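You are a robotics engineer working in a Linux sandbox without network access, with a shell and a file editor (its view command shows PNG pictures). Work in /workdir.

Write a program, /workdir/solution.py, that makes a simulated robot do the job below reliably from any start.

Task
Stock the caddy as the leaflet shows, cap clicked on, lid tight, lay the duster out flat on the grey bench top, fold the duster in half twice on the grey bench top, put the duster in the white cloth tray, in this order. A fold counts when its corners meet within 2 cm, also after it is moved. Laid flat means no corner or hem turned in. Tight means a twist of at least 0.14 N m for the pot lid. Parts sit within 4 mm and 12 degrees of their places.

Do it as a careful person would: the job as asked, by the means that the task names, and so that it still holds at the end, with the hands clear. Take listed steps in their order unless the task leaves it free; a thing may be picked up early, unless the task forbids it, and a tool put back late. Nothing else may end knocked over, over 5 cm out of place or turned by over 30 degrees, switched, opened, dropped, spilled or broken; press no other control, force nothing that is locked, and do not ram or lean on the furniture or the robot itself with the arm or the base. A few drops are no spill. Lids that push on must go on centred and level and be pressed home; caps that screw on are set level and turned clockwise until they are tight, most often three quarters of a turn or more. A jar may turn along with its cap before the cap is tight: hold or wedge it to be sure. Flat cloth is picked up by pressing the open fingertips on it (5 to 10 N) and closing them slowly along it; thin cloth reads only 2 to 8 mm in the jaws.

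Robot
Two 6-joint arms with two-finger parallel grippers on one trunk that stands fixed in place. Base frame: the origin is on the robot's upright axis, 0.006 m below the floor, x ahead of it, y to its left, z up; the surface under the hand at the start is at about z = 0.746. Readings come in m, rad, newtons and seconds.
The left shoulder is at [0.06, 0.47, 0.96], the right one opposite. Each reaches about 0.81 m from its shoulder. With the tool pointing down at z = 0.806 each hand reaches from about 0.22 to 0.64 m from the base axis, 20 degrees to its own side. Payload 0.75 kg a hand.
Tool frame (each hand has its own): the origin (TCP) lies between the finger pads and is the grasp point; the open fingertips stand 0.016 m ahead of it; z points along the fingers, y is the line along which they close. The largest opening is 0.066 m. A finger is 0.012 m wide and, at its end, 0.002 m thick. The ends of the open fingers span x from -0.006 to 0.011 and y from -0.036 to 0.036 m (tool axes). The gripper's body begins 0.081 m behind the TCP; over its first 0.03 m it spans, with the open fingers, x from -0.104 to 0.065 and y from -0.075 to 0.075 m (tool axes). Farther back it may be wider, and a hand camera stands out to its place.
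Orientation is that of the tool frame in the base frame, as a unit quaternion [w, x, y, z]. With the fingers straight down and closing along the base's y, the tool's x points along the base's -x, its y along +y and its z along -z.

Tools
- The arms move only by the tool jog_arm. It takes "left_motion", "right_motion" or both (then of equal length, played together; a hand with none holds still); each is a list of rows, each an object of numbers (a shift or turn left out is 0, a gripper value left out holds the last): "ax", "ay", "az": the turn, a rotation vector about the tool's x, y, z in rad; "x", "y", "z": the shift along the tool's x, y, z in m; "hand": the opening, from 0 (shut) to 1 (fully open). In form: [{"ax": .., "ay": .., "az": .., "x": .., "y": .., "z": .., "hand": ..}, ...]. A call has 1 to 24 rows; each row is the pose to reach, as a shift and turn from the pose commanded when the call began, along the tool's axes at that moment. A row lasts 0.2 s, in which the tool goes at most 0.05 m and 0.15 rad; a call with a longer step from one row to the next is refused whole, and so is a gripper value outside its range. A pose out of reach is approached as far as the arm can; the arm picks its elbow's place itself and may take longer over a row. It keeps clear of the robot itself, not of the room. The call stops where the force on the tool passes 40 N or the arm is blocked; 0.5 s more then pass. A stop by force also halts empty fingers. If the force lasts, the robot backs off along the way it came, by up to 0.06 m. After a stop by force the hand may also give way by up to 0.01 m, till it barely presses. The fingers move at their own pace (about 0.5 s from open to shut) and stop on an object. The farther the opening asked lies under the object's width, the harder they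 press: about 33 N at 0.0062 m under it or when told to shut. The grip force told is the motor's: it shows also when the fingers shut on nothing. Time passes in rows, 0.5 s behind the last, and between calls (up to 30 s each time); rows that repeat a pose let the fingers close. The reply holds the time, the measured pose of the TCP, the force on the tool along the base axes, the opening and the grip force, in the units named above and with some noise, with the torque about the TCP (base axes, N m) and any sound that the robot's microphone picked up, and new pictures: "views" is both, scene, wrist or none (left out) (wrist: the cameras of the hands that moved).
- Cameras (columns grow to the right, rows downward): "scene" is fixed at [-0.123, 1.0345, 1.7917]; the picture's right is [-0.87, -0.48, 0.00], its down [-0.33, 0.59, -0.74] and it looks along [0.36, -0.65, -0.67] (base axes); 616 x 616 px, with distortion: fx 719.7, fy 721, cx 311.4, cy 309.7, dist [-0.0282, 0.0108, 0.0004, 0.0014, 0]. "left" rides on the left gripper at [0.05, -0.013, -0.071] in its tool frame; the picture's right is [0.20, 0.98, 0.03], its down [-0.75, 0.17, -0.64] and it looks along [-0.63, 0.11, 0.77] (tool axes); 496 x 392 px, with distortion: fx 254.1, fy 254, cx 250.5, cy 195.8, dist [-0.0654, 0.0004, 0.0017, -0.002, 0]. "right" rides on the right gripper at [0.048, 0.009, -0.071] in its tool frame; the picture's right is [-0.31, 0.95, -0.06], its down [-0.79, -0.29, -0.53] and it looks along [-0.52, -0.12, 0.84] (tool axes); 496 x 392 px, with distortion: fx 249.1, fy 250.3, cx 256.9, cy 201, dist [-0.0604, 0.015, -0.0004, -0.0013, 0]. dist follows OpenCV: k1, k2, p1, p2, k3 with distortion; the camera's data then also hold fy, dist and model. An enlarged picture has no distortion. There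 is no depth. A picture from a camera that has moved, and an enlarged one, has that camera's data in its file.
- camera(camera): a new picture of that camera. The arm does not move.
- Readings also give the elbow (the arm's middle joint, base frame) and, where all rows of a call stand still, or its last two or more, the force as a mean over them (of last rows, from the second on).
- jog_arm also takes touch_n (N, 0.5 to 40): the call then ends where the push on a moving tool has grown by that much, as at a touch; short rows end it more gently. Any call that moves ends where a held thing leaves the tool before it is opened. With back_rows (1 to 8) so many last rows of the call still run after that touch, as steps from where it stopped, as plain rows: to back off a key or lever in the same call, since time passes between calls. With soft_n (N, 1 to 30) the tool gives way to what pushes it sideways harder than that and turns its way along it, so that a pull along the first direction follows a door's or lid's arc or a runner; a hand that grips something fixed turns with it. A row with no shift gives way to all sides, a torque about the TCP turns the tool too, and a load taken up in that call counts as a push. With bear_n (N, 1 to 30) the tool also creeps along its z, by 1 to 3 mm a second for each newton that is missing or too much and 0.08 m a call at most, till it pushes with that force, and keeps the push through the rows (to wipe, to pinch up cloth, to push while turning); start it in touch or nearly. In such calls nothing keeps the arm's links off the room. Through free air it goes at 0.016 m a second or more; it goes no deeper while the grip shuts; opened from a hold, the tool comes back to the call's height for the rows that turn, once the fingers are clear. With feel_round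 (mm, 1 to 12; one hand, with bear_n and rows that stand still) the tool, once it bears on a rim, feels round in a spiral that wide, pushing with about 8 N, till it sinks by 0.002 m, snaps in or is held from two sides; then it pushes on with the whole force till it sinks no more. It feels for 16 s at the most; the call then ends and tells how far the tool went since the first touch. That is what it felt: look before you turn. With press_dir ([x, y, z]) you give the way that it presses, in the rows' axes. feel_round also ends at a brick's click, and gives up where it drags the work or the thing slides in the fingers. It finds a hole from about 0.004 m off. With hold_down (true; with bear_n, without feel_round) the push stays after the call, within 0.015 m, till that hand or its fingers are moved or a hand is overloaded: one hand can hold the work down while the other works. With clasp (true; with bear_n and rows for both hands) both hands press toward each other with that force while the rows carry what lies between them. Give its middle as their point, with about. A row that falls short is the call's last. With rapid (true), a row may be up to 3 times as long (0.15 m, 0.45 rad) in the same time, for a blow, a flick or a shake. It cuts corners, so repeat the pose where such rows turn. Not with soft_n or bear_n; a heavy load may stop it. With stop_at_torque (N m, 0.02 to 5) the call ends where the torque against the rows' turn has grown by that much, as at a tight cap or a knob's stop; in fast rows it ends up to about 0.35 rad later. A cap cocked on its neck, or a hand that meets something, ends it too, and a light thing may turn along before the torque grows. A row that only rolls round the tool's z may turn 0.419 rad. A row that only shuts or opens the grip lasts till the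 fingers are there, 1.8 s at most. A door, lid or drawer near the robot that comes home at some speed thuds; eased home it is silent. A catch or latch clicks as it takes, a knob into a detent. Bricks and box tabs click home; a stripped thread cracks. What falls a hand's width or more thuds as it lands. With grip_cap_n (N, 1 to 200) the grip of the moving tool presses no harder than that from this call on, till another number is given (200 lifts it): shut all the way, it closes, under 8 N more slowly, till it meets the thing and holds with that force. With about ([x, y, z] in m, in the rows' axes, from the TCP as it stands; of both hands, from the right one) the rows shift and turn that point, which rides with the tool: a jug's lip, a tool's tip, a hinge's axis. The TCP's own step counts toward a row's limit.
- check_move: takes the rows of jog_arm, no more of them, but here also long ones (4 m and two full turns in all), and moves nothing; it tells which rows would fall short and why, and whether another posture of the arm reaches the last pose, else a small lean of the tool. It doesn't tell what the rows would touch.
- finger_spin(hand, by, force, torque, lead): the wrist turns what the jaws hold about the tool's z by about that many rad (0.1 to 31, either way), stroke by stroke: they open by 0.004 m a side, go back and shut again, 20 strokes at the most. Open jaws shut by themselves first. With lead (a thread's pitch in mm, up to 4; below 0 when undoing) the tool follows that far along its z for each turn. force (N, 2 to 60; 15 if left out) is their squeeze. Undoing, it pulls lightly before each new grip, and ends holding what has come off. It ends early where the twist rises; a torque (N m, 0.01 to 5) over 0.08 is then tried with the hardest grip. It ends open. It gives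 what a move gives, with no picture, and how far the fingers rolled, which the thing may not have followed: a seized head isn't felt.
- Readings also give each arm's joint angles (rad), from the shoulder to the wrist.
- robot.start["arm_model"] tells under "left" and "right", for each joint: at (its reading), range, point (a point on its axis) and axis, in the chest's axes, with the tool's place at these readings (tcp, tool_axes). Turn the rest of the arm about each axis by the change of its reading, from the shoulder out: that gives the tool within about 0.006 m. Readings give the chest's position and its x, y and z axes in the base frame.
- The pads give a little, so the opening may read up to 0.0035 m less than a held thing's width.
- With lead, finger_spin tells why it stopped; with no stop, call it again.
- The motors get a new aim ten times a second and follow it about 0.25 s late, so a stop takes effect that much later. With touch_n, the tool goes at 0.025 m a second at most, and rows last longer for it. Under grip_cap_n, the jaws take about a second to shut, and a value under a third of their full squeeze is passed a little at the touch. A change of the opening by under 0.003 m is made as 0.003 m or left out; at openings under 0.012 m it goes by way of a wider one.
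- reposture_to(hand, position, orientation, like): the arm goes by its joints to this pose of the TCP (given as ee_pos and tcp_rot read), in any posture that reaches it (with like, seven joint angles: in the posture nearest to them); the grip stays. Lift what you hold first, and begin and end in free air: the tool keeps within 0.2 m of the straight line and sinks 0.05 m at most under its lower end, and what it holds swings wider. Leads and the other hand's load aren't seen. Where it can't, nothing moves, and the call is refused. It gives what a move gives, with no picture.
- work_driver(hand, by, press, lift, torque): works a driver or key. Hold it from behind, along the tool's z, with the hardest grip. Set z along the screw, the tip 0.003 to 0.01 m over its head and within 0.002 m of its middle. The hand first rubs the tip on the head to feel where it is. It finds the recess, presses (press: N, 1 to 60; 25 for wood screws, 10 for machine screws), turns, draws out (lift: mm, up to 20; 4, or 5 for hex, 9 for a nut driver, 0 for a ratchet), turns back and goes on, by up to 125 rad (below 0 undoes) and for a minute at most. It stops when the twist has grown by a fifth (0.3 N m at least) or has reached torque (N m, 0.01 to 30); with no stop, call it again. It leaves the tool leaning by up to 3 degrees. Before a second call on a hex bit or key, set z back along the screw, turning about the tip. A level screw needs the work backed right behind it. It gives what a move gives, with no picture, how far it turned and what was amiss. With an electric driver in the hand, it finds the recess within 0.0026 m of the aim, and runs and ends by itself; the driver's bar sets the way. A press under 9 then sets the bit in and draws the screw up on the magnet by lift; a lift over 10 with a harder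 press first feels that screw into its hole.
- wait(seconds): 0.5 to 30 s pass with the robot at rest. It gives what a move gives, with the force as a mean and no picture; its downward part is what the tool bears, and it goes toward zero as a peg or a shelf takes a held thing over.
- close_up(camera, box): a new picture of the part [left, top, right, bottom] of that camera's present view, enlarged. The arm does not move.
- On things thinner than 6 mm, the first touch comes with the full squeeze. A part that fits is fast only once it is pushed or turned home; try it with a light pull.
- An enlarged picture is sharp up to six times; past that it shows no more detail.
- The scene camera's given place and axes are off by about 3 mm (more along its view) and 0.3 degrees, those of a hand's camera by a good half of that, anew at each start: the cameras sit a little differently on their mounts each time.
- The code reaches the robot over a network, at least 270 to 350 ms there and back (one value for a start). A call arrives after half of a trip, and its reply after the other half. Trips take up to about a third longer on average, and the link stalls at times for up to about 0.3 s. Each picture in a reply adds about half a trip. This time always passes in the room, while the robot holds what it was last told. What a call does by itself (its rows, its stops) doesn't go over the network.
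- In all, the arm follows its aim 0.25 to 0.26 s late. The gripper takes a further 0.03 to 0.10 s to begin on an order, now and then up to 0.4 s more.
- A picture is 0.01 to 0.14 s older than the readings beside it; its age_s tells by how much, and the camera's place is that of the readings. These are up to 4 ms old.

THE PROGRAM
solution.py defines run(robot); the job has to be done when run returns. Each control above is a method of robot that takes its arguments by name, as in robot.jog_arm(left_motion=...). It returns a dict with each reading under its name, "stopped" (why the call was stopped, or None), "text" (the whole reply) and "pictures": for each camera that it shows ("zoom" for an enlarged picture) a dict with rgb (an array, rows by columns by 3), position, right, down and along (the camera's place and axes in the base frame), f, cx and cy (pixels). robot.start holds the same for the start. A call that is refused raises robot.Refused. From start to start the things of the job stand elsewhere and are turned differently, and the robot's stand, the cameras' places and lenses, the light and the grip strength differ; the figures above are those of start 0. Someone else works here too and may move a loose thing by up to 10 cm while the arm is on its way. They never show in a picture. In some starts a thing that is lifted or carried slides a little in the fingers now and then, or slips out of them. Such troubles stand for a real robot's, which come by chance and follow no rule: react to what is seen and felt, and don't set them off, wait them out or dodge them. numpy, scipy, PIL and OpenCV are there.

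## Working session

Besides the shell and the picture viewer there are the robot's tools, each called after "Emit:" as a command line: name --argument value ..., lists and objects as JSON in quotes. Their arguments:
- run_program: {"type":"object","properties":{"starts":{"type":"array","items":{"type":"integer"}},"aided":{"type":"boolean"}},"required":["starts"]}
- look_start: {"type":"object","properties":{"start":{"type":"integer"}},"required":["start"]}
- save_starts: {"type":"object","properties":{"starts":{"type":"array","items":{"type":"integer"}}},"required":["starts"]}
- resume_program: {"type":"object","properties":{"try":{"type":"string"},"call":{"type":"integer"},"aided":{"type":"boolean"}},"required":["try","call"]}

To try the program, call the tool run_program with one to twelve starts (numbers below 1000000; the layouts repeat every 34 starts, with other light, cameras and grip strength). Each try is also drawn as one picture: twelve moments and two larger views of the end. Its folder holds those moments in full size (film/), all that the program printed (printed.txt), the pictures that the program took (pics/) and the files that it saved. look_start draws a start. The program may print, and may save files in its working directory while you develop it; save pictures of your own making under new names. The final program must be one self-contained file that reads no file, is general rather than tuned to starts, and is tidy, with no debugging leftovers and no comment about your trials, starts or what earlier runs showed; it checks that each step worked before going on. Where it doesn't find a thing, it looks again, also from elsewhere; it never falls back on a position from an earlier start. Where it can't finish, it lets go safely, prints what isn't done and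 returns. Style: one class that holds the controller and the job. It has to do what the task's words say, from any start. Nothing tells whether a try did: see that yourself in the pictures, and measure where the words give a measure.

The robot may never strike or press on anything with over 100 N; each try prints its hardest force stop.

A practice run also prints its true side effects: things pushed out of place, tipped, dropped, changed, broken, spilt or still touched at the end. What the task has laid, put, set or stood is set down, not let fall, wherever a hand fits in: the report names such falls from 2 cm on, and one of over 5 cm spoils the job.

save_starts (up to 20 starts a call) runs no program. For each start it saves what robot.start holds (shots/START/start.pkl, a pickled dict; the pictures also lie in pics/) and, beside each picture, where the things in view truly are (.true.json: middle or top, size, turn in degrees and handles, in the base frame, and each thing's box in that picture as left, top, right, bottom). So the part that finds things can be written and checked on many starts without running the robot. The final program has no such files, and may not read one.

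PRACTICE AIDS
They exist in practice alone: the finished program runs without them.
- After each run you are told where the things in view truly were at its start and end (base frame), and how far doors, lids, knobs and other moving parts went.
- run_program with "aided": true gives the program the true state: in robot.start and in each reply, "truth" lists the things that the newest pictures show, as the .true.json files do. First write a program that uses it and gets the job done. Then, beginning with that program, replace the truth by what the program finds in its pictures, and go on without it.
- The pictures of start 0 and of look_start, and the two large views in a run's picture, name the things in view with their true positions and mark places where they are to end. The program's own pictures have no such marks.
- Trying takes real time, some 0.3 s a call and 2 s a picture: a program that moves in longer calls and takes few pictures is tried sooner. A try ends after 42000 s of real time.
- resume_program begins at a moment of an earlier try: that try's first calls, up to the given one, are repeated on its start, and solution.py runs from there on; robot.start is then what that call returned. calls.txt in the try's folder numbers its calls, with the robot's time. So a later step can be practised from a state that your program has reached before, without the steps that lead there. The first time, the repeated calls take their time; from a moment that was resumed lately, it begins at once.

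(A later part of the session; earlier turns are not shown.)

```bash
cd /workdir && sed -n 30,215p src/70_cloth.py
```

```text
        self.refind_caddy()
        del self.lost["caddy"]
        self.note('   now', self.place["caddy"][:3, 3], [(n, self.true(n)['centre'][2], self.true(n)['tilt'], self.true(n)['yaw']) for n in ('can', 'oil', 'cap', 'lid', 'pot', 'caddy') if self.true(n)])  #D

    def clear_site(self):
        """Choose where the duster is to lie flat, and draw the caddy aside if it is in the way."""
        ring = np.vstack([even_ring(box_corners(part * DUSTER_SIZE)[:4], 0.0447) for part in (1.0, 0.4)])
        sites = np.array([pose(about_z(yaw), spot) for yaw in np.arange(-3, 4) * 0.1
                          for spot in level_grid(np.array([0.44, -0.02, self.level]), 0.15, 0.015).reshape(-1, 3)])
        rims = ring @ sites[:, :3, :3].transpose(0, 2, 1) + sites[:, None, :3, 3]

        def room(name, frame, enough):
            gaps = distance_to(name, frame, rims.reshape(-1, 3) + 0.003 * UP).reshape(len(sites), -1)
            return -np.maximum(enough - gaps.min(1), 0) ** 2

        reach = np.max([length(flat(sites[:, :3, 3] + sites[:, :3, :3] @ [0.11, -0.145 * SENSE[hand], 0] - SHOULDER[hand]))
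                        for hand in HANDS], 0)
        merit = (sum(room(name, self.place[name], 0.07) for name in ("tray", "rest", "leaflet") if name in self.place)
                 - np.maximum(0.06 - self.bench_margin(rims).min(1), 0) ** 2 - 0.5 * np.maximum(reach - 0.58, 0) ** 2)
        caddy, options = self.place["caddy"], []
        for name, far, way in [("can", 0.0, 0.0), *itertools.product(TOW_AT, np.arange(0.04, 0.33, 0.04), np.arange(-3, 4) * 0.15)]:
            hole = np.r_[HOLES[SEATS[name][0]][:2], 0]
            shift = far * np.sign(hole[0]) * heading(bearing(caddy[:, 0]) + way)
            ends = [shifted(caddy, shift) @ hinge(about_z(swerve), hole) for swerve in (0.0, way - hole[1] / hole[0])]
            edge = np.vstack([even_ring(self.caddy_corners(end)[:4], 0.02) for end in ends])
            if not far or (self.bench_margin(edge).min() > 0.02 and all(
                    distance_to(name, self.place[name], edge).min() > 0.025 for name in ("leaflet", "tray", "rest") if name in self.place)):
                total = merit + 0.6 * room("caddy", shifted(caddy, shift), 0.12)
                options.append((total.max() - 0.0006 * (far > 0) - 0.003 * far - 0.0008 * abs(way), name, shift, sites[total.argmax()]))
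        for score, name, shift, self.site in sorted(options, key=lambda option: -option[0]):
            self.note('site', score * 1e3, shift, self.site[:3, 3], bearing(self.site[:, 0]))  #D
            if not shift.any():
                break
            towing = self.towing(name, shift)
            if towing:
                return self.tow_caddy(name, shift, *towing)

    # ------------------------------------------------------------ handling cloth

    def cloth_share(self, view, spots):
        """How much like the duster some places on the bench look."""
        pixels = project(view, spots)
        share = sample(tint(view, "cloth"), pixels)
        for name in ("rest", "oil", "rod", "brush"):
            if name in self.place:
                hull = cv2.convexHull(project(view, self.extent(name, margin=0.004)).clip(-9999, 9999).astype(np.int32))
                share *= sample(cv2.fillConvexPoly(np.ones(view["size"][::-1], np.float32), hull, 0), pixels)
        return share * ~self.on_leaflet(view, spots.reshape(-1, 3)).reshape(share.shape)

    def see_duster(self):
        """The duster's rim on the bench: what both the scene camera and the right hand's camera see covered."""
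        for half in (0.27, 0.27, 0.45, 0.3):
            centre = flat(self.place["duster"][:3, 3]) + self.level * UP
            grid, aside = level_grid(centre + 0.002 * UP, half, 0.0015), centre - 0.09 * EY
            self.park(level_grid(centre, 0.22, 0.04).reshape(-1, 3),
                      self.outlook("right", aside, 0.4, np.pi / 2 - bearing(aside - SHOULDER["right"])))
            view, second = self.look("scene", centre + half * heading(np.arange(12) * np.pi / 6)), self.look("right")
            bare = cv2.erode(ramp(second["hsv"][..., 2], 0.55, 0.7), np.ones((5, 5))) * (1 - tint(second, "cloth"))
            share = np.minimum(self.cloth_share(view, grid), 1 - sample(bare, project(second, grid)))
            rim = rim_of(share, grid - 0.002 * UP)
            if rim is None:
                continue
            self.place["duster"] = pose(self.place["duster"][:3, :3], (rim.min(0) + rim.max(0)) / 2)
            if in_picture(view, project(view, rim), 5).all() and np.abs(rim - centre).max() < half - 0.005:
                self.cloth_note(view, rim)  #D
                return rim
        raise RuntimeError("the duster was not found")

    def tips(self, hand):
        """The pose of the fingertips."""
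        return self.tool(hand) @ pose(np.eye(3), TIPS)

    def sweep(self, stops, step=0.02, widths=None, touching=True):
        """Move the fingertips of one or both hands, in step, through some poses."""
        stops = [{hand: self.tips(hand) for hand in stops[0]}, *stops]
        moves = np.array([[six_of(inverse(a[hand]) @ b[hand]) for hand in a] for a, b in zip(stops, stops[1:])])
        rows = np.r_[0, np.cumsum(np.maximum(length(moves[..., :3]) / 0.12, length(moves[..., 3:]) / step).max(1) + 1e-6)]
        paths = {hand: [] for hand in stops[0]}
        for part, hand in itertools.product(np.interp(self.eased(rows[-1]) * rows[-1], rows, range(len(rows))), paths):
            index = min(int(part), len(moves) - 1)
            frame = between(stops[index][hand], stops[index + 1][hand], part - index)
            paths[hand].append(self.posture(hand, self.within_reach(hand, frame[:3, :3], frame[:3, 3])))
        self.follow(paths, widths, touching)

    def stance(self, hand, spot, across, moves=(), wall=None):
        """The best pose of fingertips that stand level round a spot, close along a way and can make some moves.

        A wall is a frame whose x-z plane the hand must not cross.  Gives (merit, pose) or None.
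        """
        options = []
        for flip, lean in itertools.product((-1, 1), np.arange(-6, 7) * 0.14):
            tips = pose(pointing_down(bearing(across) + flip * np.pi / 2, lean), spot)
            tools = [move @ tips @ pose(np.eye(3), -TIPS) for move in (np.eye(4), *moves)]
            if wall is not None and max((SENSE[hand] * carry(inverse(wall) @ tool, hand_points(0.02))[:, 1]).max()
                                        for tool in tools) > -0.006:
                continue
            eases = [self.ease(hand, tool, 0.05, ()) for tool in tools]
            if None not in eases and np.ptp([self.posture(hand, tool) for tool in tools], axis=0).max() < 2.6:
                options.append((np.mean(eases) - 0.6 * abs(lean) - 0.3 * SENSE[hand] * tips[1, 0], tips))
        return max(options, key=lambda option: option[0], default=None)

    def press(self, rows, widths, force):
        """Take the fingertips through rows of stances and openings while they bear on the bench."""
        aims = {}
        for hand in rows[0]:
            path = [self.posture(hand, stances[hand] @ pose(np.eye(3), -TIPS)) for stances in rows]
            aims[hand] = self.lead(hand, path) + [self.strain(hand, q, force * ramp(i, -1, 1)) for i, q in enumerate(path)]
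        self.play(aims, dict.fromkeys(aims, widths))

    def stroke(self, stances, widths, force, outward=None):
        """Move the fingertips along the cloth: both alike, or the outward one while the other stays."""
        self.press([self.raised(stances, 0.0, outward, width / 2) for width in widths], widths, force)

    def holds_cloth(self, hand):
        return 0.0008 < self.width(hand) < 0.02

    def check_hold(self, hands):
        if not all(map(self.holds_cloth, hands)):
            raise RuntimeError("the duster slipped out of the fingers")

    @staticmethod
    def raised(stances, height, moves=None, part=1.0):
        return {hand: shifted(tips, height * UP + part * (moves or {}).get(hand, 0.0)) for hand, tips in stances.items()}

    def hover_over(self, stances, width, beside=False):
        """Go to some poses of the fingertips; a hand that goes alone sends the other away, unless it is to work beside it."""
        goals = {hand: self.posture(hand, self.within_reach(hand, tips[:3, :3], tips[:3, 3])) for hand, tips in stances.items()}
        if len(goals) == 1 and not beside:
            return self.travel(*goals.popitem(), width)
        self.follow({hand: self.route(hand, q) for hand, q in goals.items()}, dict.fromkeys(goals, width))

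    def take_aim(self, stances, rim):
        """Come over some stances and correct them by how each hand's own camera sees the duster's rim."""
        self.hover_over(self.raised(stances, 0.03, {hand: tips[:3, 2] for hand, tips in stances.items()}, -0.1), OPENING)
        edges, aimed = [(rim[::2] + 0.002 * UP, unit(np.roll(rim, -3, 0) - np.roll(rim, 3, 0))[::2], "cloth")], {}
        for hand, tips in stances.items():
            view = self.look(hand)
            frame = fit_pose([view], lambda eye: edges, np.eye(4), [0, 0, 0, 0.004, 0.004, 0], (0.016, 0.012, 0.008))[0]
            grid = level_grid(tips[:3, 3], 0.012, 0.003)
            self.note('aim', hand, frame[:2, 3] * 1000, sample(tint(view, "cloth"), project(view, grid)).mean()); self.draw(view, lambda eye: edges, frame, 'aim')  #D
            if sample(tint(view, "cloth"), project(view, grid)).mean() < 0.3:
                raise RuntimeError("the duster is not where it was")
            aimed[hand] = frame @ tips
        return aimed

    def touch_down(self, stances, width, height=0.016):
        self.sweep([self.raised(stances, height)], 0.025, dict.fromkeys(stances, width), False)
        self.sweep([self.raised(stances, 0.002)], 0.008)

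    def gather(self, stances, width, force, outward=None):
        """Shut the fingertips along the cloth: from both sides, or from outward to a finger that stays."""
        widths = np.r_[width, np.linspace(width, 0, 8)]
        self.stroke(stances, widths, force, outward)
        if max(map(self.width, stances)) > 0.012:
            self.press([stances] * 2, 0.0, force)
        self.press([self.raised(stances, 0.004)] * 2, 0.0, 0.0)
        for hand in stances: self.note('pinch', hand, width, force, self.width(hand), self.force(hand), (self.tips(hand) - stances[hand])[:3, 3] * 1000, stances[hand][:2, 3] * 1000, 'lean', np.arccos(-stances[hand][2, 2]))  #D

    def pinch(self, stances, width, force, outward):
        """Take hold of flat cloth; a hand that stays empty tries again, wider and harder."""
        empty = stances
        for more in (0.0, 2.0, 4.0):
            self.touch_down(self.raised(empty, 0.0, outward, width / 2), width)
            self.gather(empty, width, force + more, outward)
            empty = {hand: tips for hand, tips in empty.items() if not self.holds_cloth(hand)}
            if not empty:
                break
            self.stroke(empty, np.linspace(0, width, 5), 2.0, outward)
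            width = min(width + 0.006, OPENING)
        self.check_hold(stances)

    def rub(self, stances, frame, goal, width, force):
        """Draw and turn the fingertips, and the cloth under them, along the bench as a frame goes to a goal."""
        step = six_of(inverse(frame) @ goal)
        parts = np.r_[0, 0, self.eased(max(length(step[3:]) / 0.014, length(step[:3]) / 0.09))]
        self.touch_down(stances, width)
        self.press([{hand: between(frame, goal, part) @ inverse(frame) @ tips for hand, tips in stances.items()}
                    for part in parts], width, force)
        self.sweep([self.raised({hand: self.tips(hand) for hand in stances}, 0.07)], touching=False)

    # ------------------------------------------------------------ spreading

    def site_corner(self, hand, side, inset=0.0):
        """A corner of the site: side is -1 for the near edge and 1 for the far one."""
        return carry(self.site, (DUSTER_SIZE / 2 - inset) * [side, -SENSE[hand], 0])
```

```bash
cd /workdir && sed -n 215,385p src/70_cloth.py
```

```text
    def pull_out(self, rim):
        """Draw that end of a heap's near hem which is farther from its place toward it."""
        options = []
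        for owner, hand, way in itertools.product(HANDS, HANDS, np.arange(6) * np.pi / 6):
            goal = self.site_corner(owner, -1, 0.035)
            index = (rim @ self.site[:3, :3] @ [-1.0, -0.6 * SENSE[owner], 0]).argmax()
            spot = rim[index] + 0.014 * unit(rim[index - 15] + rim[(index + 15) % len(rim)] - 2 * rim[index])
            stance = self.stance(hand, spot, heading(way), [pose(np.eye(3), part * (goal - spot)) for part in (0.5, 1.0)])
            if stance:
                options.append((stance[0] + 10 * length(goal - spot) - 0.5 * abs(heading(way) @ unit(spot - rim[index])),
                                hand, stance[1], goal - spot))
        if not options:
            raise RuntimeError("the duster is out of reach")
        _, hand, tips, move = max(options, key=lambda option: option[0])
        self.note('PULL', hand, tips[:2, 3], move[:2])  #D
        self.take_aim({hand: tips}, rim)
        self.place["duster"] = shifted(self.place["duster"], move / 2)
        self.rub({hand: tips}, tips, shifted(tips, move), 0.012, 3.0)

    @staticmethod
    def corner_hold(hand, tips, outward, way, hanging, twist=0.0):
        """The orientation of a hand that has pinched a corner along its diagonal, as the duster lies (0) or hangs (1).

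        The hem leads along a way.  A twist above zero tightens the hem, one below zero the duster's side.
        """
        aside = -SENSE[hand] * np.sign(way[0]) * np.cross(UP, way)
        diagonal = unit((1 - twist) * way + (1 + twist) * aside)
        return (turn((hanging * np.pi / 2 + max(twist, 0.0)) * np.cross(way, UP))
                @ turn(hanging * np.pi / 2 * np.cross(UP, diagonal)) @ swing(outward, diagonal) @ tips[:3, :3])

    def hem_grips(self, rim):
        """The best two corners to hang the duster by: stances, the ways to the tips and the site's side; or None."""
        corners, options = rim_corners(rim), []
        for first, second in itertools.permutations(corners, 2):
            along = second[0] - first[0]
            inward = unit(np.cross(UP, along))
            beyond = -((rim - first[0]) @ inward).min()
            askew = abs(unit(along) @ self.site[:3, 0])
            if length(along) > 0.24 + 0.07 * askew ** 2 and beyond < 0.06:
                options.append((first[3] + second[3] + 2 * np.exp(-((length(along) - 0.35) / 0.06) ** 2)
                                - 25 * beyond - 1.5 * askew ** 2 + inward @ self.site[:3, 0], first, second, inward))
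        for score, first, second, inward in sorted(options, key=lambda option: -option[0])[:3]:
            side, stances, outward = -np.sign(inward @ self.site[:3, 0]), {}, {}
            ends = [(first[0], first[2], first[1], first[3]), second]
            for hand, (tip, hem, flank, square) in zip(HANDS[::-int(side)], ends):
                if square < 0.4:
                    hem, flank = unit(first[0] + second[0] - 2 * tip), inward
                spots = tip + 0.02 * hem + 0.016 * flank + np.outer(np.arange(0, 0.02, 0.002), hem + flank)
                spot, outward[hand] = spots[np.minimum(ring_depth(rim, spots), 0.012).argmax()], -unit(hem + flank)
                goal = self.site_corner(hand, side, 0.03)
                stances[hand] = self.stance(hand, spot, outward[hand], [
                    shifted(hinge(self.corner_hold(hand, np.eye(4), outward[hand], side * self.site[:3, 0], hanging), spot),
                            goal - spot + hanging * 0.2 * (UP - side * self.site[:3, 0])) for hanging in (0, 1)])
            self.note('hem', score, side, first[0][:2], first[3], second[0][:2], second[3], [bool(s) for s in stances.values()])  #D
            if all(stances.values()):
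                return {hand: stance[1] for hand, stance in stances.items()}, outward, side
        return None

    def span(self):
        return length(self.tips("left")[:3, 3] - self.tips("right")[:3, 3])

    def hem_poses(self, site, span, back, height, hanging, twist=0.0):
        """The poses of fingertips that hold a hem so far back from its place on a site, and so high."""
        poses, (stances, outward, side) = {}, self.hem
        for hand in HANDS:
            spot = carry(site, [side * (DUSTER_SIZE[0] / 2 - HEM_INSET - back), -SENSE[hand] * span / 2, height])
            for part in np.linspace(hanging, 0, 8):
                poses[hand] = pose(self.corner_hold(hand, stances[hand], outward[hand], side * site[:3, 0], part, twist), spot)
                q = self.posture(hand, self.within_reach(hand, poses[hand][:3, :3], spot))
                if self.clearance(hand, q, 0.0, ("duster", "bench")) > 0.012:
                    break
            if part < hanging: self.note('   less hanging', hand, back, height, hanging, part)  #D
        return poses

    def hang(self, rim, stances, outward, side):
        """Lift the duster by two corners and stretch the hem between them; gives the span of the hands."""
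        self.hem, ways = (stances, outward, side), {hand: 1.5 * way for hand, way in outward.items()}
        self.pinch(self.raised(self.take_aim(stances, rim), 0.0, ways, -0.018), 0.036, 4.5, ways)
        self.snap('pinched', self.place["duster"][:3, 3], (0.2, 0.36, 0.02))  #D
        span, reached = max(self.span() - 0.02, 0.2), 0.0
        self.place["duster"] = self.site
        self.sweep([self.raised(stances, 0.08, outward, -0.04), self.hem_poses(self.site, span, 0.16, 0.3, 1, -0.15)], 0.025)
        while span < 0.4 and self.span() > reached + 0.009:
            self.check_hold(HANDS)
            span, reached = span + 0.018, self.span()
            self.sweep([self.hem_poses(self.site, span, 0.16, 0.3, 1, -0.15)])
        self.note('   span', self.span(), self.force('left'), self.force('right'))  #D
        self.snap('hanging', self.site[:3, 3], (0.2, 0.4, 0.32))  #D
        self.check_hold(HANDS)
        return self.span()

    def lay_hem(self, site, span, stops):
        """Bring the held hem by way of some stops to its place on a site, and stroke its corners out."""
        stops = [*stops, (0.025, 0.055, 0.6, 0.18), (0.004, 0.025, 0.35, 0.15), (0.0, 0.004, 0)]
        self.sweep([self.hem_poses(site, span, *stop) for stop in stops], 0.016)
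        self.snap('down', site[:3, 3], (0.3, span + 0.1, 0.02))  #D
        ends, side = self.hem_poses(site, span, 0.0, 0.0, 0), self.hem[2]
        ways = {hand: unit(side * site[:3, 0] - SENSE[hand] * site[:3, 1]) for hand in HANDS}
        self.stroke(ends, np.r_[0, np.linspace(0, 0.042, 7), 0.042], 3.0, ways)
        self.sweep([self.raised(ends, 0.07, ways, 0.021)], touching=False)

    def spread(self, rim):
        """Hang the duster by a hem and draw it over the site; if no hem shows, pull the heap wider."""
        self.folds, grips = 0, self.hem_grips(rim)
        if not grips:
            return self.pull_out(rim)
        self.lay_hem(self.site, self.hang(rim, *grips), [
            (0.31, 0.28, 1, -0.15), (0.25, 0.225, 1, -0.15), (0.17, 0.16, 1), (0.09, 0.08, 0.85, 0.18)])

    # ------------------------------------------------------------ folding

    @staticmethod
    def lies_square(rim, folds):
        """Whether a rim is that of the duster with so many folds, with no corner or side dented."""
        box, (least, most, dent) = rim_box(rim), FOLDED[folds]
        sides = length(np.roll(box, -1, 0) - box).reshape(2, 2)
        return ((least < sides) & (sides < most)).all() and length(even_ring(box)[:, None] - rim).min(1).max() < dent

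    @staticmethod
    def frame_of(rim, way):
        """The middle of an oblong rim, with x along the sides that are nearest to a way."""
        box = rim_box(rim)
        sides = np.roll(box, -1, 0) - box
        along = max(unit(sides - np.roll(sides, 2, 0)), key=lambda side: side @ way)
        return pose(about_z(bearing(along)), box.mean(0))

    def track(self, frame, rim, lying):
        """Where a frame has got to with the lying part of a rim that is given in it."""
        edges = [(rim[lying] + 0.002 * UP, unit(np.roll(rim, -2, 0) - np.roll(rim, 2, 0))[lying], "cloth")]
        view = self.look("scene", carry(frame, 1.3 * rim))
        found, shares, _ = fit_pose([view], lambda eye: edges, frame, [0, 0, 0.02, 0.02, 0.015, 0], (0.04, 0.025, 0.012, 0.006))
        self.draw(view, lambda eye: edges, found, 'cloth'); self.note('cloth track', shares, six_of(inverse(frame) @ found)[2:5] * 1000, self.own())  #D
        return found

    def fold_lengthwise(self, rim):
        """Hang the duster by a long hem, lay the other half down the other way up, and the held half back over it."""
        grips = self.hem_grips(rim)
        if not grips:
            raise RuntimeError("the duster's corners are out of reach")
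        span, side = self.hang(rim, *grips), grips[2]
        self.sweep([self.hem_poses(self.site, span, *stop) for stop in [
            (0.0, 0.28, 1, -0.15), (0.06, 0.225, 1, -0.15), (0.14, 0.16, 1, -0.1), (0.22, 0.09, 1, -0.1)]], 0.016)
        rim = even_ring(box_corners(DUSTER_SIZE)[:4])
        site = self.track(self.site @ pose(np.eye(3), -0.07 * side * EX), rim, side * rim[:, 0] > 0.04)
        self.lay_hem(site @ pose(np.eye(3), 0.004 * side * EX), span, [(0.16, 0.11, 1), (0.1, 0.1, 1), (0.06, 0.08, 0.85, 0.18)])
        self.place["duster"], self.folds = site @ pose(about_z(-side * np.pi / 2), side * DUSTER_SIZE[0] / 4 * EX), 1

    @staticmethod
    def side_holds(corners, angle, out=0.0, height=0.0):
        """The poses of fingertips that hold a strip from the side, near its corners, as its end turns over by an angle."""
        holds, half = {}, DUSTER_SIZE[1] / 2
        rise = 0.002 + height + 0.004 * angle + 0.125 * np.sin(angle) + 0.033 * np.sin(angle) ** 4
        for hand, corner in corners.items():
            inward, upward = SENSE[hand] * EY, SENSE[hand] * UP
            along = unit(inward - 0.25 * EX)
            rotation = (about_y(min(angle, 0.9 * np.pi)) @ turn(0.77 * np.cos(angle) * np.cross(UP, inward))
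                        @ np.column_stack([np.cross(upward, along), upward, along]))
            holds[hand] = corner @ pose(rotation, (half - (half - 0.023) * np.cos(angle)) * EX
                                        + (SIDE_DEPTH[hand] - out) * inward + rise * UP)
        return holds

    def arch_stance(self, corner):
        """How the right hand stands over a strip's end, beside its left corner and leaning away from it."""
        wall = corner @ pose(np.eye(3), -0.007 * EY)
        return self.stance("right", carry(corner, [0.028, -0.027, 0]), corner[:3, 0], wall=wall)

    def folding_place(self):
        """Where on the site the once folded duster leaves both hands most room to turn its end over."""
        size, options = np.array([DUSTER_SIZE[1], DUSTER_SIZE[0] / 2, 0]), []
        for x, y, yaw in itertools.product(np.arange(0.42, 0.52, 0.015), np.arange(-4, 5) * 0.025, np.arange(-2, 3) * 0.15):
```

```bash
cd /workdir && cat src/30_control.py src/35_plan.py src/90_job.py dev/harness.py; cat tmp/y3.py
```

```text
class Job:
    """The controller of both arms and the job that they do."""

    def __init__(self, robot):
        self.robot = robot
        self.now = dict(robot.start)
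        pictures = robot.start["pictures"]
        self.wide = dict(pictures)
        self.grey = {kind: np.full(3, 155.0) for kind in itertools.product(pictures, (False, True))}
        self.scene_frame = camera_pose(pictures["scene"])
        self.q = {hand: self.read_joints(hand) for hand in HANDS}
        self.aim = {hand: self.q[hand] - GRAVITY_LAG for hand in HANDS}
        self.going = {hand: np.zeros(6) for hand in HANDS}
        self.sag = {hand: GRAVITY_LAG for hand in HANDS}
        self.stand = {hand: np.eye(4) for hand in HANDS}
        self.zero = {hand: np.zeros(6) for hand in HANDS}
        self.mount = {hand: inverse(self.tool(hand)) @ camera_pose(pictures[hand]) for hand in HANDS}
        self.told_mount = dict(self.mount)
        self.level = BENCH_HEIGHT
        self.bench = None
        self.place = {}
        self.seated = []
        self.held = {hand: None for hand in HANDS}
        self.lost = {}
        self.mishaps = 0
        self.clicked = False
        self.lid_turn = 0.0
        self.stocker = "left"
        self.site = None
        self.hem = None
        self.folds = 0

    # ------------------------------------------------------------ readings

    def call(self, control, **arguments):
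        reply = getattr(self.robot, control)(**arguments)
        self.now.update(reply)
        self.clicked |= any("heard" in line and ("snap" in line or "click" in line) for line in reply["text"].splitlines())
        for hand in HANDS:
            if hand + "_ee_pos" in reply:
                self.q[hand] = self.read_joints(hand)
        return reply

    def read_joints(self, hand):
        """The joint readings, sharpened by the tool's position, which is told more finely."""
        q = np.array(self.now[hand + "_joint angles"])[JOINTS]
        rates = joint_rates(hand, q)[3:]
        miss = np.array(self.now[hand + "_ee_pos"]) - forward(hand, q)[:3, 3]
        return q + rates.T @ np.linalg.solve(rates @ rates.T + 0.1 * np.eye(3), miss)

    @staticmethod
    def sharpen(hand, q, tool):
        """The joint readings near q that give this reading of the tool's pose."""
        weights = np.repeat([0.3, 1.0], 3)
        here = inverse(forward(hand, q))
        rates = np.array([six_of(here @ forward(hand, q + 1e-5 * step)) for step in np.eye(6)]) * weights / 1e-5
        return q + np.linalg.solve(rates @ rates.T + 1e-4 * np.eye(6), rates @ (six_of(here @ tool) * weights))

    def tool(self, hand, q=None):
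        """Where the tool truly is, now or at these joint readings."""
        return self.stand[hand] @ forward(hand, (self.q[hand] if q is None else q) + self.zero[hand])

    def posture(self, hand, tool):
        """The joint readings at which the tool truly has this pose."""
        return backward(hand, inverse(self.stand[hand]) @ tool) - self.zero[hand]

    def width(self, hand):
        return self.now[hand + "_grip_width"]

    def force(self, hand):
        return np.array(self.now[hand + "_wrist_force"])

    # ------------------------------------------------------------ motion

    def lead(self, hand, path):
        """Aims that run ahead of a joint path by what gravity and friction will hold each joint back."""
        anchor, aims = self.q[hand], []
        for q in path:
            moved = ((q - anchor) * self.going[hand] > 0) | (np.abs(q - anchor) > 0.35 * FRICTION_LAG)
            self.going[hand] = np.where(moved, np.sign(q - anchor), self.going[hand])
            anchor = np.where(moved, q, anchor)
            aims.append(q - self.sag[hand] + self.going[hand] * FRICTION_LAG)
        return np.array(aims)

    def strain(self, hand, q, force):
        """How far the aims must lie beyond a posture for the fingers to push straight down."""
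        return -force * joint_rates(hand, q + self.zero[hand], PADS)[5] / STIFFNESS

    def play(self, aims, widths=None, **options):
        """Send joint aims for one or both arms as rows; gives the last reply."""
        aims = {hand: np.clip(path, JOINT_LOW - JOINT_SPARE, JOINT_HIGH + JOINT_SPARE) for hand, path in aims.items()}
        count = max(len(path) for path in aims.values())
        frames = {hand: [forward(hand, q) for q in [self.aim[hand], *path] + [path[-1]] * (count - len(path))]
                  for hand, path in aims.items()}
        rows = {hand: [] for hand in aims}
        for i in range(count):
            steps = [six_of(inverse(path[i]) @ path[i + 1]) for path in frames.values()]
            pieces = int(max(max(length(step[:3]) / 0.148, length(step[3:]) / 0.049) for step in steps)) + 1
            for hand, path in frames.items():
                opening = (widths or {}).get(hand)
                opening = opening if opening is None else np.broadcast_to(opening, count)[i]
                rows[hand] += [(between(path[i], path[i + 1], (k + 1) / pieces), opening) for k in range(pieces)]
        origin = {hand: path[0] for hand, path in frames.items()}
        total = len(next(iter(rows.values())))
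        for chunk in np.array_split(np.arange(total), -(-total // 24)):
            motions = {}
            for hand in aims:
                motions[hand + "_motion"] = [self.row(inverse(origin[hand]) @ rows[hand][i][0], rows[hand][i][1])
                                             for i in chunk]
                origin[hand] = rows[hand][chunk[-1]][0]
            reply = self.call("jog_arm", **motions, **options)
            reply["whole"] = not reply["stopped"] and "out of reach" not in reply["text"]
            if not reply["whole"]:
                break
        for hand, path in aims.items():
            self.aim[hand] = np.array(path[-1])
            if not reply["whole"]:
                self.aim[hand], self.sag[hand], self.going[hand] = self.q[hand], GRAVITY_LAG, np.zeros(6)
        return reply

    @staticmethod
    def row(step, opening=None):
        row = dict(zip(("ax", "ay", "az", "x", "y", "z"), map(float, six_of(step))))
        if opening is not None:
            row["hand"] = float(np.clip(opening / OPENING, 0, 1))
        return row

    def follow(self, paths, widths=None, touching=False):
        """Move one or both arms along joint paths; in free air, learn how far they sag."""
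        if any(q[1] > JOINT_HIGH[1] + 0.1 or q[2] < JOINT_LOW[2] - 0.2 for path in paths.values() for q in path):
            raise RuntimeError("a way leads out of reach")
        reply = self.play({hand: self.lead(hand, path) for hand, path in paths.items()}, widths)
        if reply["stopped"]:
            raise RuntimeError(reply["stopped"])
        if reply["whole"] and not touching:
            for hand in paths:
                sag = self.q[hand] - self.aim[hand] + self.going[hand] * FRICTION_LAG
                self.sag[hand] = sag - 0.5 * np.clip(sag - self.sag[hand], -0.005, 0.005)
                if (np.abs(sag - GRAVITY_LAG) > 0.025 + 2 * GRAVITY_LAG).any():
                    self.note('RESYNC', hand, sag * 1000)  #D
                    self.aim[hand], self.sag[hand] = self.aim[hand] + sag - GRAVITY_LAG, GRAVITY_LAG

    @staticmethod
    def eased(rows):
        """The parts of a way that its rows reach, with a soft start and end."""
        steps = np.r_[0.5, np.ones(max(0, int(np.ceil(rows - 1.25)))), 0.55, 0.2]
        return np.cumsum(steps) / steps.sum()

    def joint_path(self, hand, start, end, step=0.045):
        frames = [forward(hand, q) for q in np.linspace(start, end, 7)]
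        moves = np.array([six_of(inverse(a) @ b) for a, b in zip(frames, frames[1:])])
        rows = max(6 * length(moves[:, :3]).max() / 0.14, 6 * length(moves[:, 3:]).max() / step,
                   np.abs(end - start).max() / 0.25)
        return [start + part * (end - start) for part in self.eased(rows)]

    def straight_path(self, hand, start, end, step=0.02):
        move = six_of(inverse(start) @ end)
        rows = max(length(move[:3]) / 0.12, length(move[3:]) / step)
        return [self.posture(hand, between(start, end, part)) for part in self.eased(rows)]

    def slide(self, hand, goal, step=0.02, width=None, touching=False):
        self.follow({hand: self.straight_path(hand, self.tool(hand), goal, step)}, {hand: width}, touching)

    def approach(self, hand, goal, gaps, way=-UP):
        """Near a pose by stages, so that the arm learns its lag without turning back."""
        for gap in gaps:
            self.slide(hand, shifted(goal, -gap * way), 0.012)
            miss = goal[:3, 3] - gap * way - self.tool(hand)[:3, 3]
            if length(miss) > 0.018 or (miss @ way > 0.005 and -self.force(hand) @ way > 8):
                raise RuntimeError("something is in the hand's way")

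    def set_jaws(self, hand, width):
        return self.play({hand: [self.aim[hand]]}, {hand: width})

    def stir(self, hand, radius):
        """Swing the fingertips once round by the wrist alone."""
        tool = forward(hand, self.aim[hand])
        wrist = carry(tool, -HAND_LENGTH * UP)
        swings = radius / (HAND_LENGTH + 0.03) * heading(np.arange(10) * 0.7 + 900 * radius)
        self.play({hand: [backward(hand, hinge(turn(way), wrist) @ tool) for way in swings] + [self.aim[hand]]})

    def push(self, hand, force):
        """Push straight down for a moment."""
        aim, strain = self.aim[hand], self.strain(hand, self.q[hand], force)
        parts = np.r_[np.linspace(0, 1, int(force / 3) + 2)[1:], 1, 1, 0.5, 0]
        self.play({hand: aim + np.outer(parts, strain)})


    # ------------------------------------------------------------ keeping clear

    def clearance(self, hand, q, width=OPENING, skip=(), load=None):
        """How near an arm and its load come to the robot's platform, the bench and the things on it."""
        tool = self.tool(hand, q)
        points = carry(tool, hand_points(width))
        told = np.vstack([points, carry(forward(hand, q), hand_points(width))])
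        platform = np.maximum(told[:, 0] - PLATFORM_EDGE, told[:, 2] - PLATFORM_TOP).min()
        load = load or self.held[hand]
        if load:
            points = np.vstack([points, carry(tool @ load[1], body_points(load[0]))])
            skip = (*skip, load[0])
        forearm = self.arm_spine(hand, q)[8:14]
        girth = np.r_[np.zeros(len(points)), np.full(len(forearm), 0.04)]
        points = np.vstack([points, forearm[:, :3]])
        gaps = [distance_to(name, frame, points) for name, frame in self.place.items() if name not in skip]
        if "bench" not in skip:
            gaps.append(points[:, 2] - self.level)
        return min((np.min(gaps, 0) - girth).min(), platform)

    def arm_gap(self, postures):
        left, right = (self.arm_spine(hand, postures[hand]) for hand in HANDS)
        return (length(left[:, None, :3] - right[:, :3]) - left[:, 3:] - right[:, 3]).min()

    def route(self, hand, goal):
        """A joint path to a posture: straight if that is clear, else by way of raised ones."""
        start = self.q[hand]
        wanted = min(0.04, 0.8 * self.clearance(hand, start), 0.8 * self.clearance(hand, goal))

        def raised(q, height, drawn):
            tool = self.tool(hand, q)
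            back = unit(flat(SHOULDER[hand] - tool[:3, 3])) * drawn
            lifted = shifted(tool, max(0.0, self.level + height - tool[2, 3]) * UP + back)
            return np.clip(self.posture(hand, lifted), JOINT_LOW, JOINT_HIGH)

        detours = [[]] + [[raised(start, height, 0.0), raised((start + goal) / 2, height, drawn),
                           raised(goal, height, 0.0)] for drawn in (0.0, 0.12) for height in (0.2, 0.28, 0.36)]
        options = []
        for detour in detours:
            stops = [start, *detour, goal]
            path = [q for a, b in zip(stops, stops[1:]) if np.abs(a - b).max() > 0.003
                    for q in self.joint_path(hand, a, b)] or [goal]
            options.append((min(self.clearance(hand, q) for q in path), path))
            if options[-1][0] >= wanted:
                break
        return max(options, key=lambda option: option[0])[1]

    def make_room(self, hand, postures, watch=None):
        """Take the other arm away if it is near these postures or hides the points to watch."""
        other = OTHER[hand]
        near = min(self.arm_gap({hand: q, other: self.q[other]}) for q in postures) < 0.04
        if near or (watch is not None and self.hidden(other, self.q[other], watch) > 0):
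            spines = np.vstack([self.arm_spine(hand, q)[:, :3] for q in postures])
            self.follow({other: self.route(other, self.resting_posture(other, watch, spines))})

    def travel(self, hand, goal, width=None):
        path = self.route(hand, goal)
        self.make_room(hand, path)
        self.follow({hand: path}, {hand: width})

    def park(self, points, right=None):
        """Take both arms out of the scene camera's way to some points; the right one may be told where to."""
        goals = {hand: self.resting_posture(hand, points) for hand in HANDS}
        if right is not None and not self.hidden("right", right, points):
            goals["right"] = right
        paths = {hand: self.route(hand, q) for hand, q in goals.items() if np.abs(q - self.q[hand]).max() > 0.05}
        if paths:
            self.follow(paths, {hand: OPENING for hand in paths if not self.held[hand]})

    def within_reach(self, hand, rotation, tips, level_jaws=False):
        """The pose with the fingertips at a place, leaned outward as far as the arm needs it."""
        tool = pose(rotation, tips - rotation @ TIPS)
        axis = np.cross(unit(flat(tips - SHOULDER[hand])), UP)
        if level_jaws:
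            axis = rotation[:, 1] * np.sign(rotation[:, 1] @ axis)

        def strained(lean):
            q = self.posture(hand, hinge(turn(axis * lean), tips) @ tool)
            return q[1] > JOINT_HIGH[1] - 0.02 or q[2] < 0.68 or q[4] > 1.85

        lean = 0.0
        if strained(lean):
            for step in 0.6 * 0.5 ** np.arange(9):
                lean += step * strained(lean + step)
        return hinge(turn(axis * lean), tips) @ tool

    # ------------------------------------------------------------ the job

    def recover(self):
        """After a mishap: note what the hands have lost, and raise them."""
        self.call("wait", seconds=1.0)
        laden = {hand: self.tips(hand) for hand in HANDS if self.site is not None and self.holds_cloth(hand)}
        if laden:
            self.sweep([{hand: shifted(tips, min(0.0, self.level + 0.03 - tips[2, 3]) * UP) for hand, tips in laden.items()}])
        for hand in HANDS:
            if self.held[hand] and not self.holds(hand, self.held[hand][0]):
                self.lost[self.held[hand][0]] = flat(self.load_pose(hand)[:3, 3]) + self.level * UP
                self.held[hand] = None
            if not self.held[hand]:
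                self.set_jaws(hand, self.width(hand) + 0.012)
            tool = self.tool(hand)
            tips = carry(tool, TIPS)
            if tips[2] < self.level + 0.15:
                self.slide(hand, self.within_reach(hand, tool[:3, :3], flat(tips) + (self.level + 0.17) * UP))
        if "caddy" in self.lost:
            self.refind_caddy()
            del self.lost["caddy"]

    def achieve(self, step, *arguments, tries=8):
        """Do a step, again if something goes wrong."""
        for self.mishaps in range(tries):
            try:
                if self.mishaps:
                    self.recover()
                return step(*arguments)
            except (RuntimeError, self.robot.Refused) as error:
                self.note('FAILED', step.__name__, arguments, error)  #D
                trouble = error
        raise RuntimeError(trouble)

    def prepare(self):
        """Find the things and calibrate the arms."""
        self.find_caddy()
        self.find_bench()
        self.survey(STANDING, self.bench[:3, 3], 1)
        for hand in (OTHER[self.stocker], self.stocker):
            self.travel(OTHER[hand], self.resting_posture(OTHER[hand], away_from=self.caddy_corners() + 0.2 * UP))
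            if not self.calibrate(hand):
                raise RuntimeError(f"the {hand} hand's camera doesn't see the caddy")
        if self.refind_caddy() > 0.004:
            raise RuntimeError("the caddy was moved")
        missing = [name for name in STANDING if name not in self.place]
        if missing:
            self.survey(missing, self.place["caddy"][:3, 3] / 2 + self.bench[:3, 3] / 2 - 0.1 * EX, 8)

    def locate(self, name):
        """Find a thing whose place is not known."""
        near = self.lost.get(name, self.bench[:3, 3])
        if name in BARS:
            if name not in self.lost and "rest" not in self.place:
                self.locate("rest")
            near = self.lost.pop(name, None)
            self.find_bars([bar for bar in BARS if bar not in self.seated],
                           self.place["rest"][:3, 3] if near is None else near)
        else:
            self.survey([name], near)
        if name not in self.place:
            raise RuntimeError(f"the {name} was not found")

    def stock(self, name):
        hand, helper = self.stocker, OTHER[self.stocker]
        for _ in range(8):
            if name in self.seated:
                return self.check_seat(name)
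            if self.held[hand]:
                self.fit_in(hand)
            elif self.held[helper]:
                (self.hand_over if name in BARS else self.put_aside)(helper)
            elif name in self.place:
                (self.fetch_bar if name in BARS else self.fetch)(name)
            else:
                self.locate(name)
        raise RuntimeError(f"the {name} is not in its place")
import pickle, time, os, traceback
np.set_printoptions(suppress=True, linewidth=220, precision=2)
TRUE = dict(caddy='care caddy', can='spray can', pot='grease pot', oil='oil bottle', brush='wire brush', rod='brass rod', stone='polishing stone', cap='can cap', lid='pot lid', duster='duster', tray='white cloth tray', rest='tool rest', bench='grey bench top', leaflet='leaflet')
V = {}
class Dev(Job):
    def __init__(self, robot, state=None):
        self.log = []; self.n = 0; self.truth = {t['name']: t for t in robot.start.get('truth', [])}; self.t0 = time.time()
        if state is None: Job.__init__(self, robot)
        else:
            self.__dict__.update(pickle.load(open(state, 'rb'))); self.robot = robot; self.now.update(robot.start); self.__dict__.setdefault('going', {h: np.zeros(6) for h in HANDS}); self.__dict__.setdefault('lost', {}); self.__dict__.setdefault('folds', 0); self.clicked = False; self.stocker = 'left'; self.__dict__.setdefault('mishaps', 0); self.__dict__.setdefault('lid_turn', 0); self.__dict__.setdefault('caddy_home', self.place['caddy']); self.grey = {(c, z): self.grey.get((c, z), self.grey.get(c)).copy() for c in self.wide for z in (False, True)}
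    def call(self, control, **k):
        t = time.time(); aim = {h: self.aim[h].copy() for h in HANDS}
        r = Job.call(self, control, **k); self.n += 1
        self.truth.update({t['name']: t for t in r.get('truth', [])})
        e = dict(n=self.n, control=control, args=k, reply={a: b for a, b in r.items() if a != 'pictures'}, real=time.time() - t, aim=aim, tool={h: self.tool(h) for h in HANDS}, q=dict(self.q))
        if 'camera' in k: e['frame'] = self.camera_frame(k['camera']); e['grey'] = self.grey[k['camera'], control == 'close_up'].copy()
        self.log.append(e)
        extra = [l for l in r['text'].split('\n') if not l.startswith(('time', 'left_', 'right_', 'chest', 'left joints', 'right joints', 'stops so far', 'stopped in')) and 'stops so far' not in l and 'of its own' not in l and l.strip() not in ('', 'taken')]
        if extra or r['stopped']: self.note('   >>', control, r['stopped'], '|', ' / '.join(extra))
        return r
    def note(self, *a):
        with open('notes.txt', 'a') as f: print(f"[{self.n} {self.now.get('time')}]", *[round(float(x), 4) if isinstance(x, (float, np.floating)) else x for x in a], file=f)
    def mark(self, name):
        d = {k: v for k, v in self.__dict__.items() if k not in ('robot', 'log', 't0')}; d['now'] = {k: v for k, v in self.now.items() if k != 'pictures'}
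        pickle.dump(d, open(f'state_{self.n}_{name}.pkl', 'wb')); self.note('MARK', name, 'real', round(time.time() - self.t0), 'cpu', round(time.process_time()))
    def true(self, name):
        t = self.truth.get(TRUE[name]) or self.truth.get('cloth tray' if name == 'tray' else '')
        return t
    def adopt_truth(self, names=('can','pot','oil','cap','lid','tray','rest','leaflet')):
        c = self.true('caddy'); self.off = self.place['caddy'][:3, 3] - (np.array(c['centre']) - [0, 0, .015])
        for n in names:
            t = self.truth.get('cloth tray') if n == 'tray' else self.true(n)
            if t is None: continue
            p = np.array(t['centre']) + self.off; p[2] = self.level; R = about_z(np.radians(t.get('yaw', 0)))
            if n == 'leaflet': p = p - R @ [0, .085, 0]
            self.place[n] = pose(R, p)
    def to_true(self):
        c = self.caddy0; return pose(about_z(np.radians(c[0]['yaw'])), np.array(c[0]['centre']) - [0, 0, .015]) @ inverse(c[1])
    def miss(self, name, frame):
        if not hasattr(self, 'caddy0'): self.caddy0 = (self.true('caddy'), self.place['caddy'])
        t = self.truth.get('cloth tray') if name == 'tray' else self.true(name)
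        if not t or not self.caddy0[0]: return ''
        c = np.array(t['centre']); mine = carry(self.to_true(), self.extent(name, frame).mean(0))
        return 'vs truth', ((mine - c) * 1000).round(1).tolist(), t.get('yaw'), t.get('tilt')
    def draw(self, view, outline, frame, tag):
        im = (view['image'] * 150).clip(0, 255).astype(np.uint8)[..., ::-1].copy()
        for o, f in zip(*((outline, frame) if isinstance(outline, list) else ([outline], [frame]))):
            for e in o(carry(inverse(f), view['eye'])):
                for p in project(view, carry(f, e[0])): cv2.circle(im, tuple(int(v) for v in np.clip(p, -9, 9999) + .5), 1, (255, 0, 255), -1)
        cv2.imwrite(f'fit_{self.n:03d}_{len(os.listdir(".")):03d}_{tag}.jpg', im)
    def cloth_note(self, view, rim, tag='cloth'):
        d = self.true('duster'); c = np.r_[(rim.min(0) + rim.max(0))[:2] / 2, self.level]; H = .26; cell = .0013
        g = level_grid(c, H, cell)[::-1, ::-1].transpose(1, 0, 2); im = (sample(view['image'], project(view, g)) * 150).clip(0, 255).astype(np.uint8)[..., ::-1].copy()
        P = lambda p: (int((H - p[1] + c[1]) / cell + .5), int((H - p[0] + c[0]) / cell + .5))
        for p in rim[::4]: im[min(P(p)[1], len(im) - 1), min(P(p)[0], len(im) - 1)] = (255, 0, 255)
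        for t, b, a, s in rim_corners(rim): cv2.putText(im, f'{s:.1f}', P(t - .012 * (a + b)), 0, .35, (255, 255, 255))
        box = rim_box(rim); own = []
        if d:
            own = carry(inverse(self.to_true()), np.array(d['own_corners']))
            for i, p in enumerate(own): cv2.circle(im, P(p), 2, (255, 0, 0), -1); cv2.putText(im, str(i), P(p), 0, .4, (255, 0, 0))
            own = ((own - self.level * UP) * 1000).round().astype(int).tolist()
        cv2.putText(im, f'{os.getcwd()[-11:]} {self.n} {d and d.get("lies_open")}', (3, 14), 0, .45, (255, 255, 255))
        cv2.imwrite(f'fit_{self.n:03d}_{tag}.jpg', im)
        self.note(tag, 'area', round(ring_area(rim) / .0972, 3), 'sides', (length(np.roll(box, -1, 0) - box) * 1000).round(), 'dent', round(1000 * length(even_ring(box)[:, None] - rim).min(1).max()), '|', d and (d.get('lies_open'), round(1000 * (d['top_z'] - self.caddy0[0]['centre'][2] + .015))), own, own and d['lies_open'] < .6 and ('GAP', [int(length(np.array(own[a]) - own[b])) for a, b in ((0, 3), (1, 2), (0, 1), (2, 3), (0, 2), (1, 3))]) or '')
    def own(self):
        d = self.true('duster')
        return d and ((carry(inverse(self.to_true()), np.array(d['own_corners'])) - self.level * UP) * 1000).round().astype(int).tolist()
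    def snap(self, tag, p, s=(.11, .11, .04)):
        if V.get('snap', 1): self.look('scene', p + box_corners(s)); self.note('   SNAP', tag, self.own(), [self.width(h) for h in HANDS], [int((self.tips(h)[2, 3] - self.level) * 1e3) for h in HANDS])
    def peek(self, h, *a):
        p, q = (carry(self.tool(k), hand_points(round(self.width(k), 3))) for k in HANDS)
        if V.get('snap', 1): self.look(h)
        self.note('   SNAP' if V.get('snap', 1) else '   peek', h, self.own(), self.width(h), round(length(p[:, None] - q).min() * 1000), self.force(h), *a)
    def done(self): pickle.dump(self.log, open('log.pkl', 'wb'))
def find_state(robot):
    import glob
    if not robot.start.get('time'): return None
    best = []
    for f in glob.glob('/workdir/runs/*/state_*.pkl'):
        if not any(k in f for k in globals().get('MARKS', ('stocked',))): continue
        now = pickle.load(open(f, 'rb'))['now']
        best.append((abs(now['time'] - robot.start['time']) * .002 + sum(length(np.array(now[h + '_ee_pos']) - robot.start[h + '_ee_pos']) for h in HANDS), -os.path.getmtime(f), f))
    open('notes.txt', 'a').write(f'STATE {min(best)}\n')
    return min(best)[2]
def run(robot):
    job = Dev(robot, globals().get('STATE') or find_state(robot))
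    try: experiment(job)
    except Exception: job.note(traceback.format_exc()); print(traceback.format_exc()[-600:])
    finally: job.done()
def next_variant():
    L = open('/workdir/tmp/queue.txt').read().strip().split('\n'); open('/workdir/tmp/queue.txt', 'w').write('\n'.join(L[1:] + L[:1]))
    open('notes.txt', 'a').write('VARIANT ' + L[0] + '\n'); return eval('dict(' + L[0] + ')')
def at_call(j, run, n):
    j.n = n
    for h in HANDS: j.q[h] = j.read_joints(h)
    j.aim = [e for e in pickle.load(open(f'/workdir/runs/{run}/log.pkl', 'rb')) if e['n'] == n + 1][0]['aim']
def experiment(j):
    if not j.seated:
        j.achieve(j.prepare,tries=3);j.mark('cal')
        for n in SEATS:
            j.achieve(j.stock,n,tries=6)
            if n=='lid': j.achieve(j.tighten_lid,tries=2);j.mark('tight')
        j.park(j.caddy_corners());j.mark('stocked')
    if j.site is None: j.achieve(j.find_tray,tries=2);j.achieve(j.clear_site,tries=2);j.mark('site')
    j.achieve(j.fold_duster,tries=3);j.mark('folded');j.achieve(j.put_away,tries=2);j.mark('end')
```

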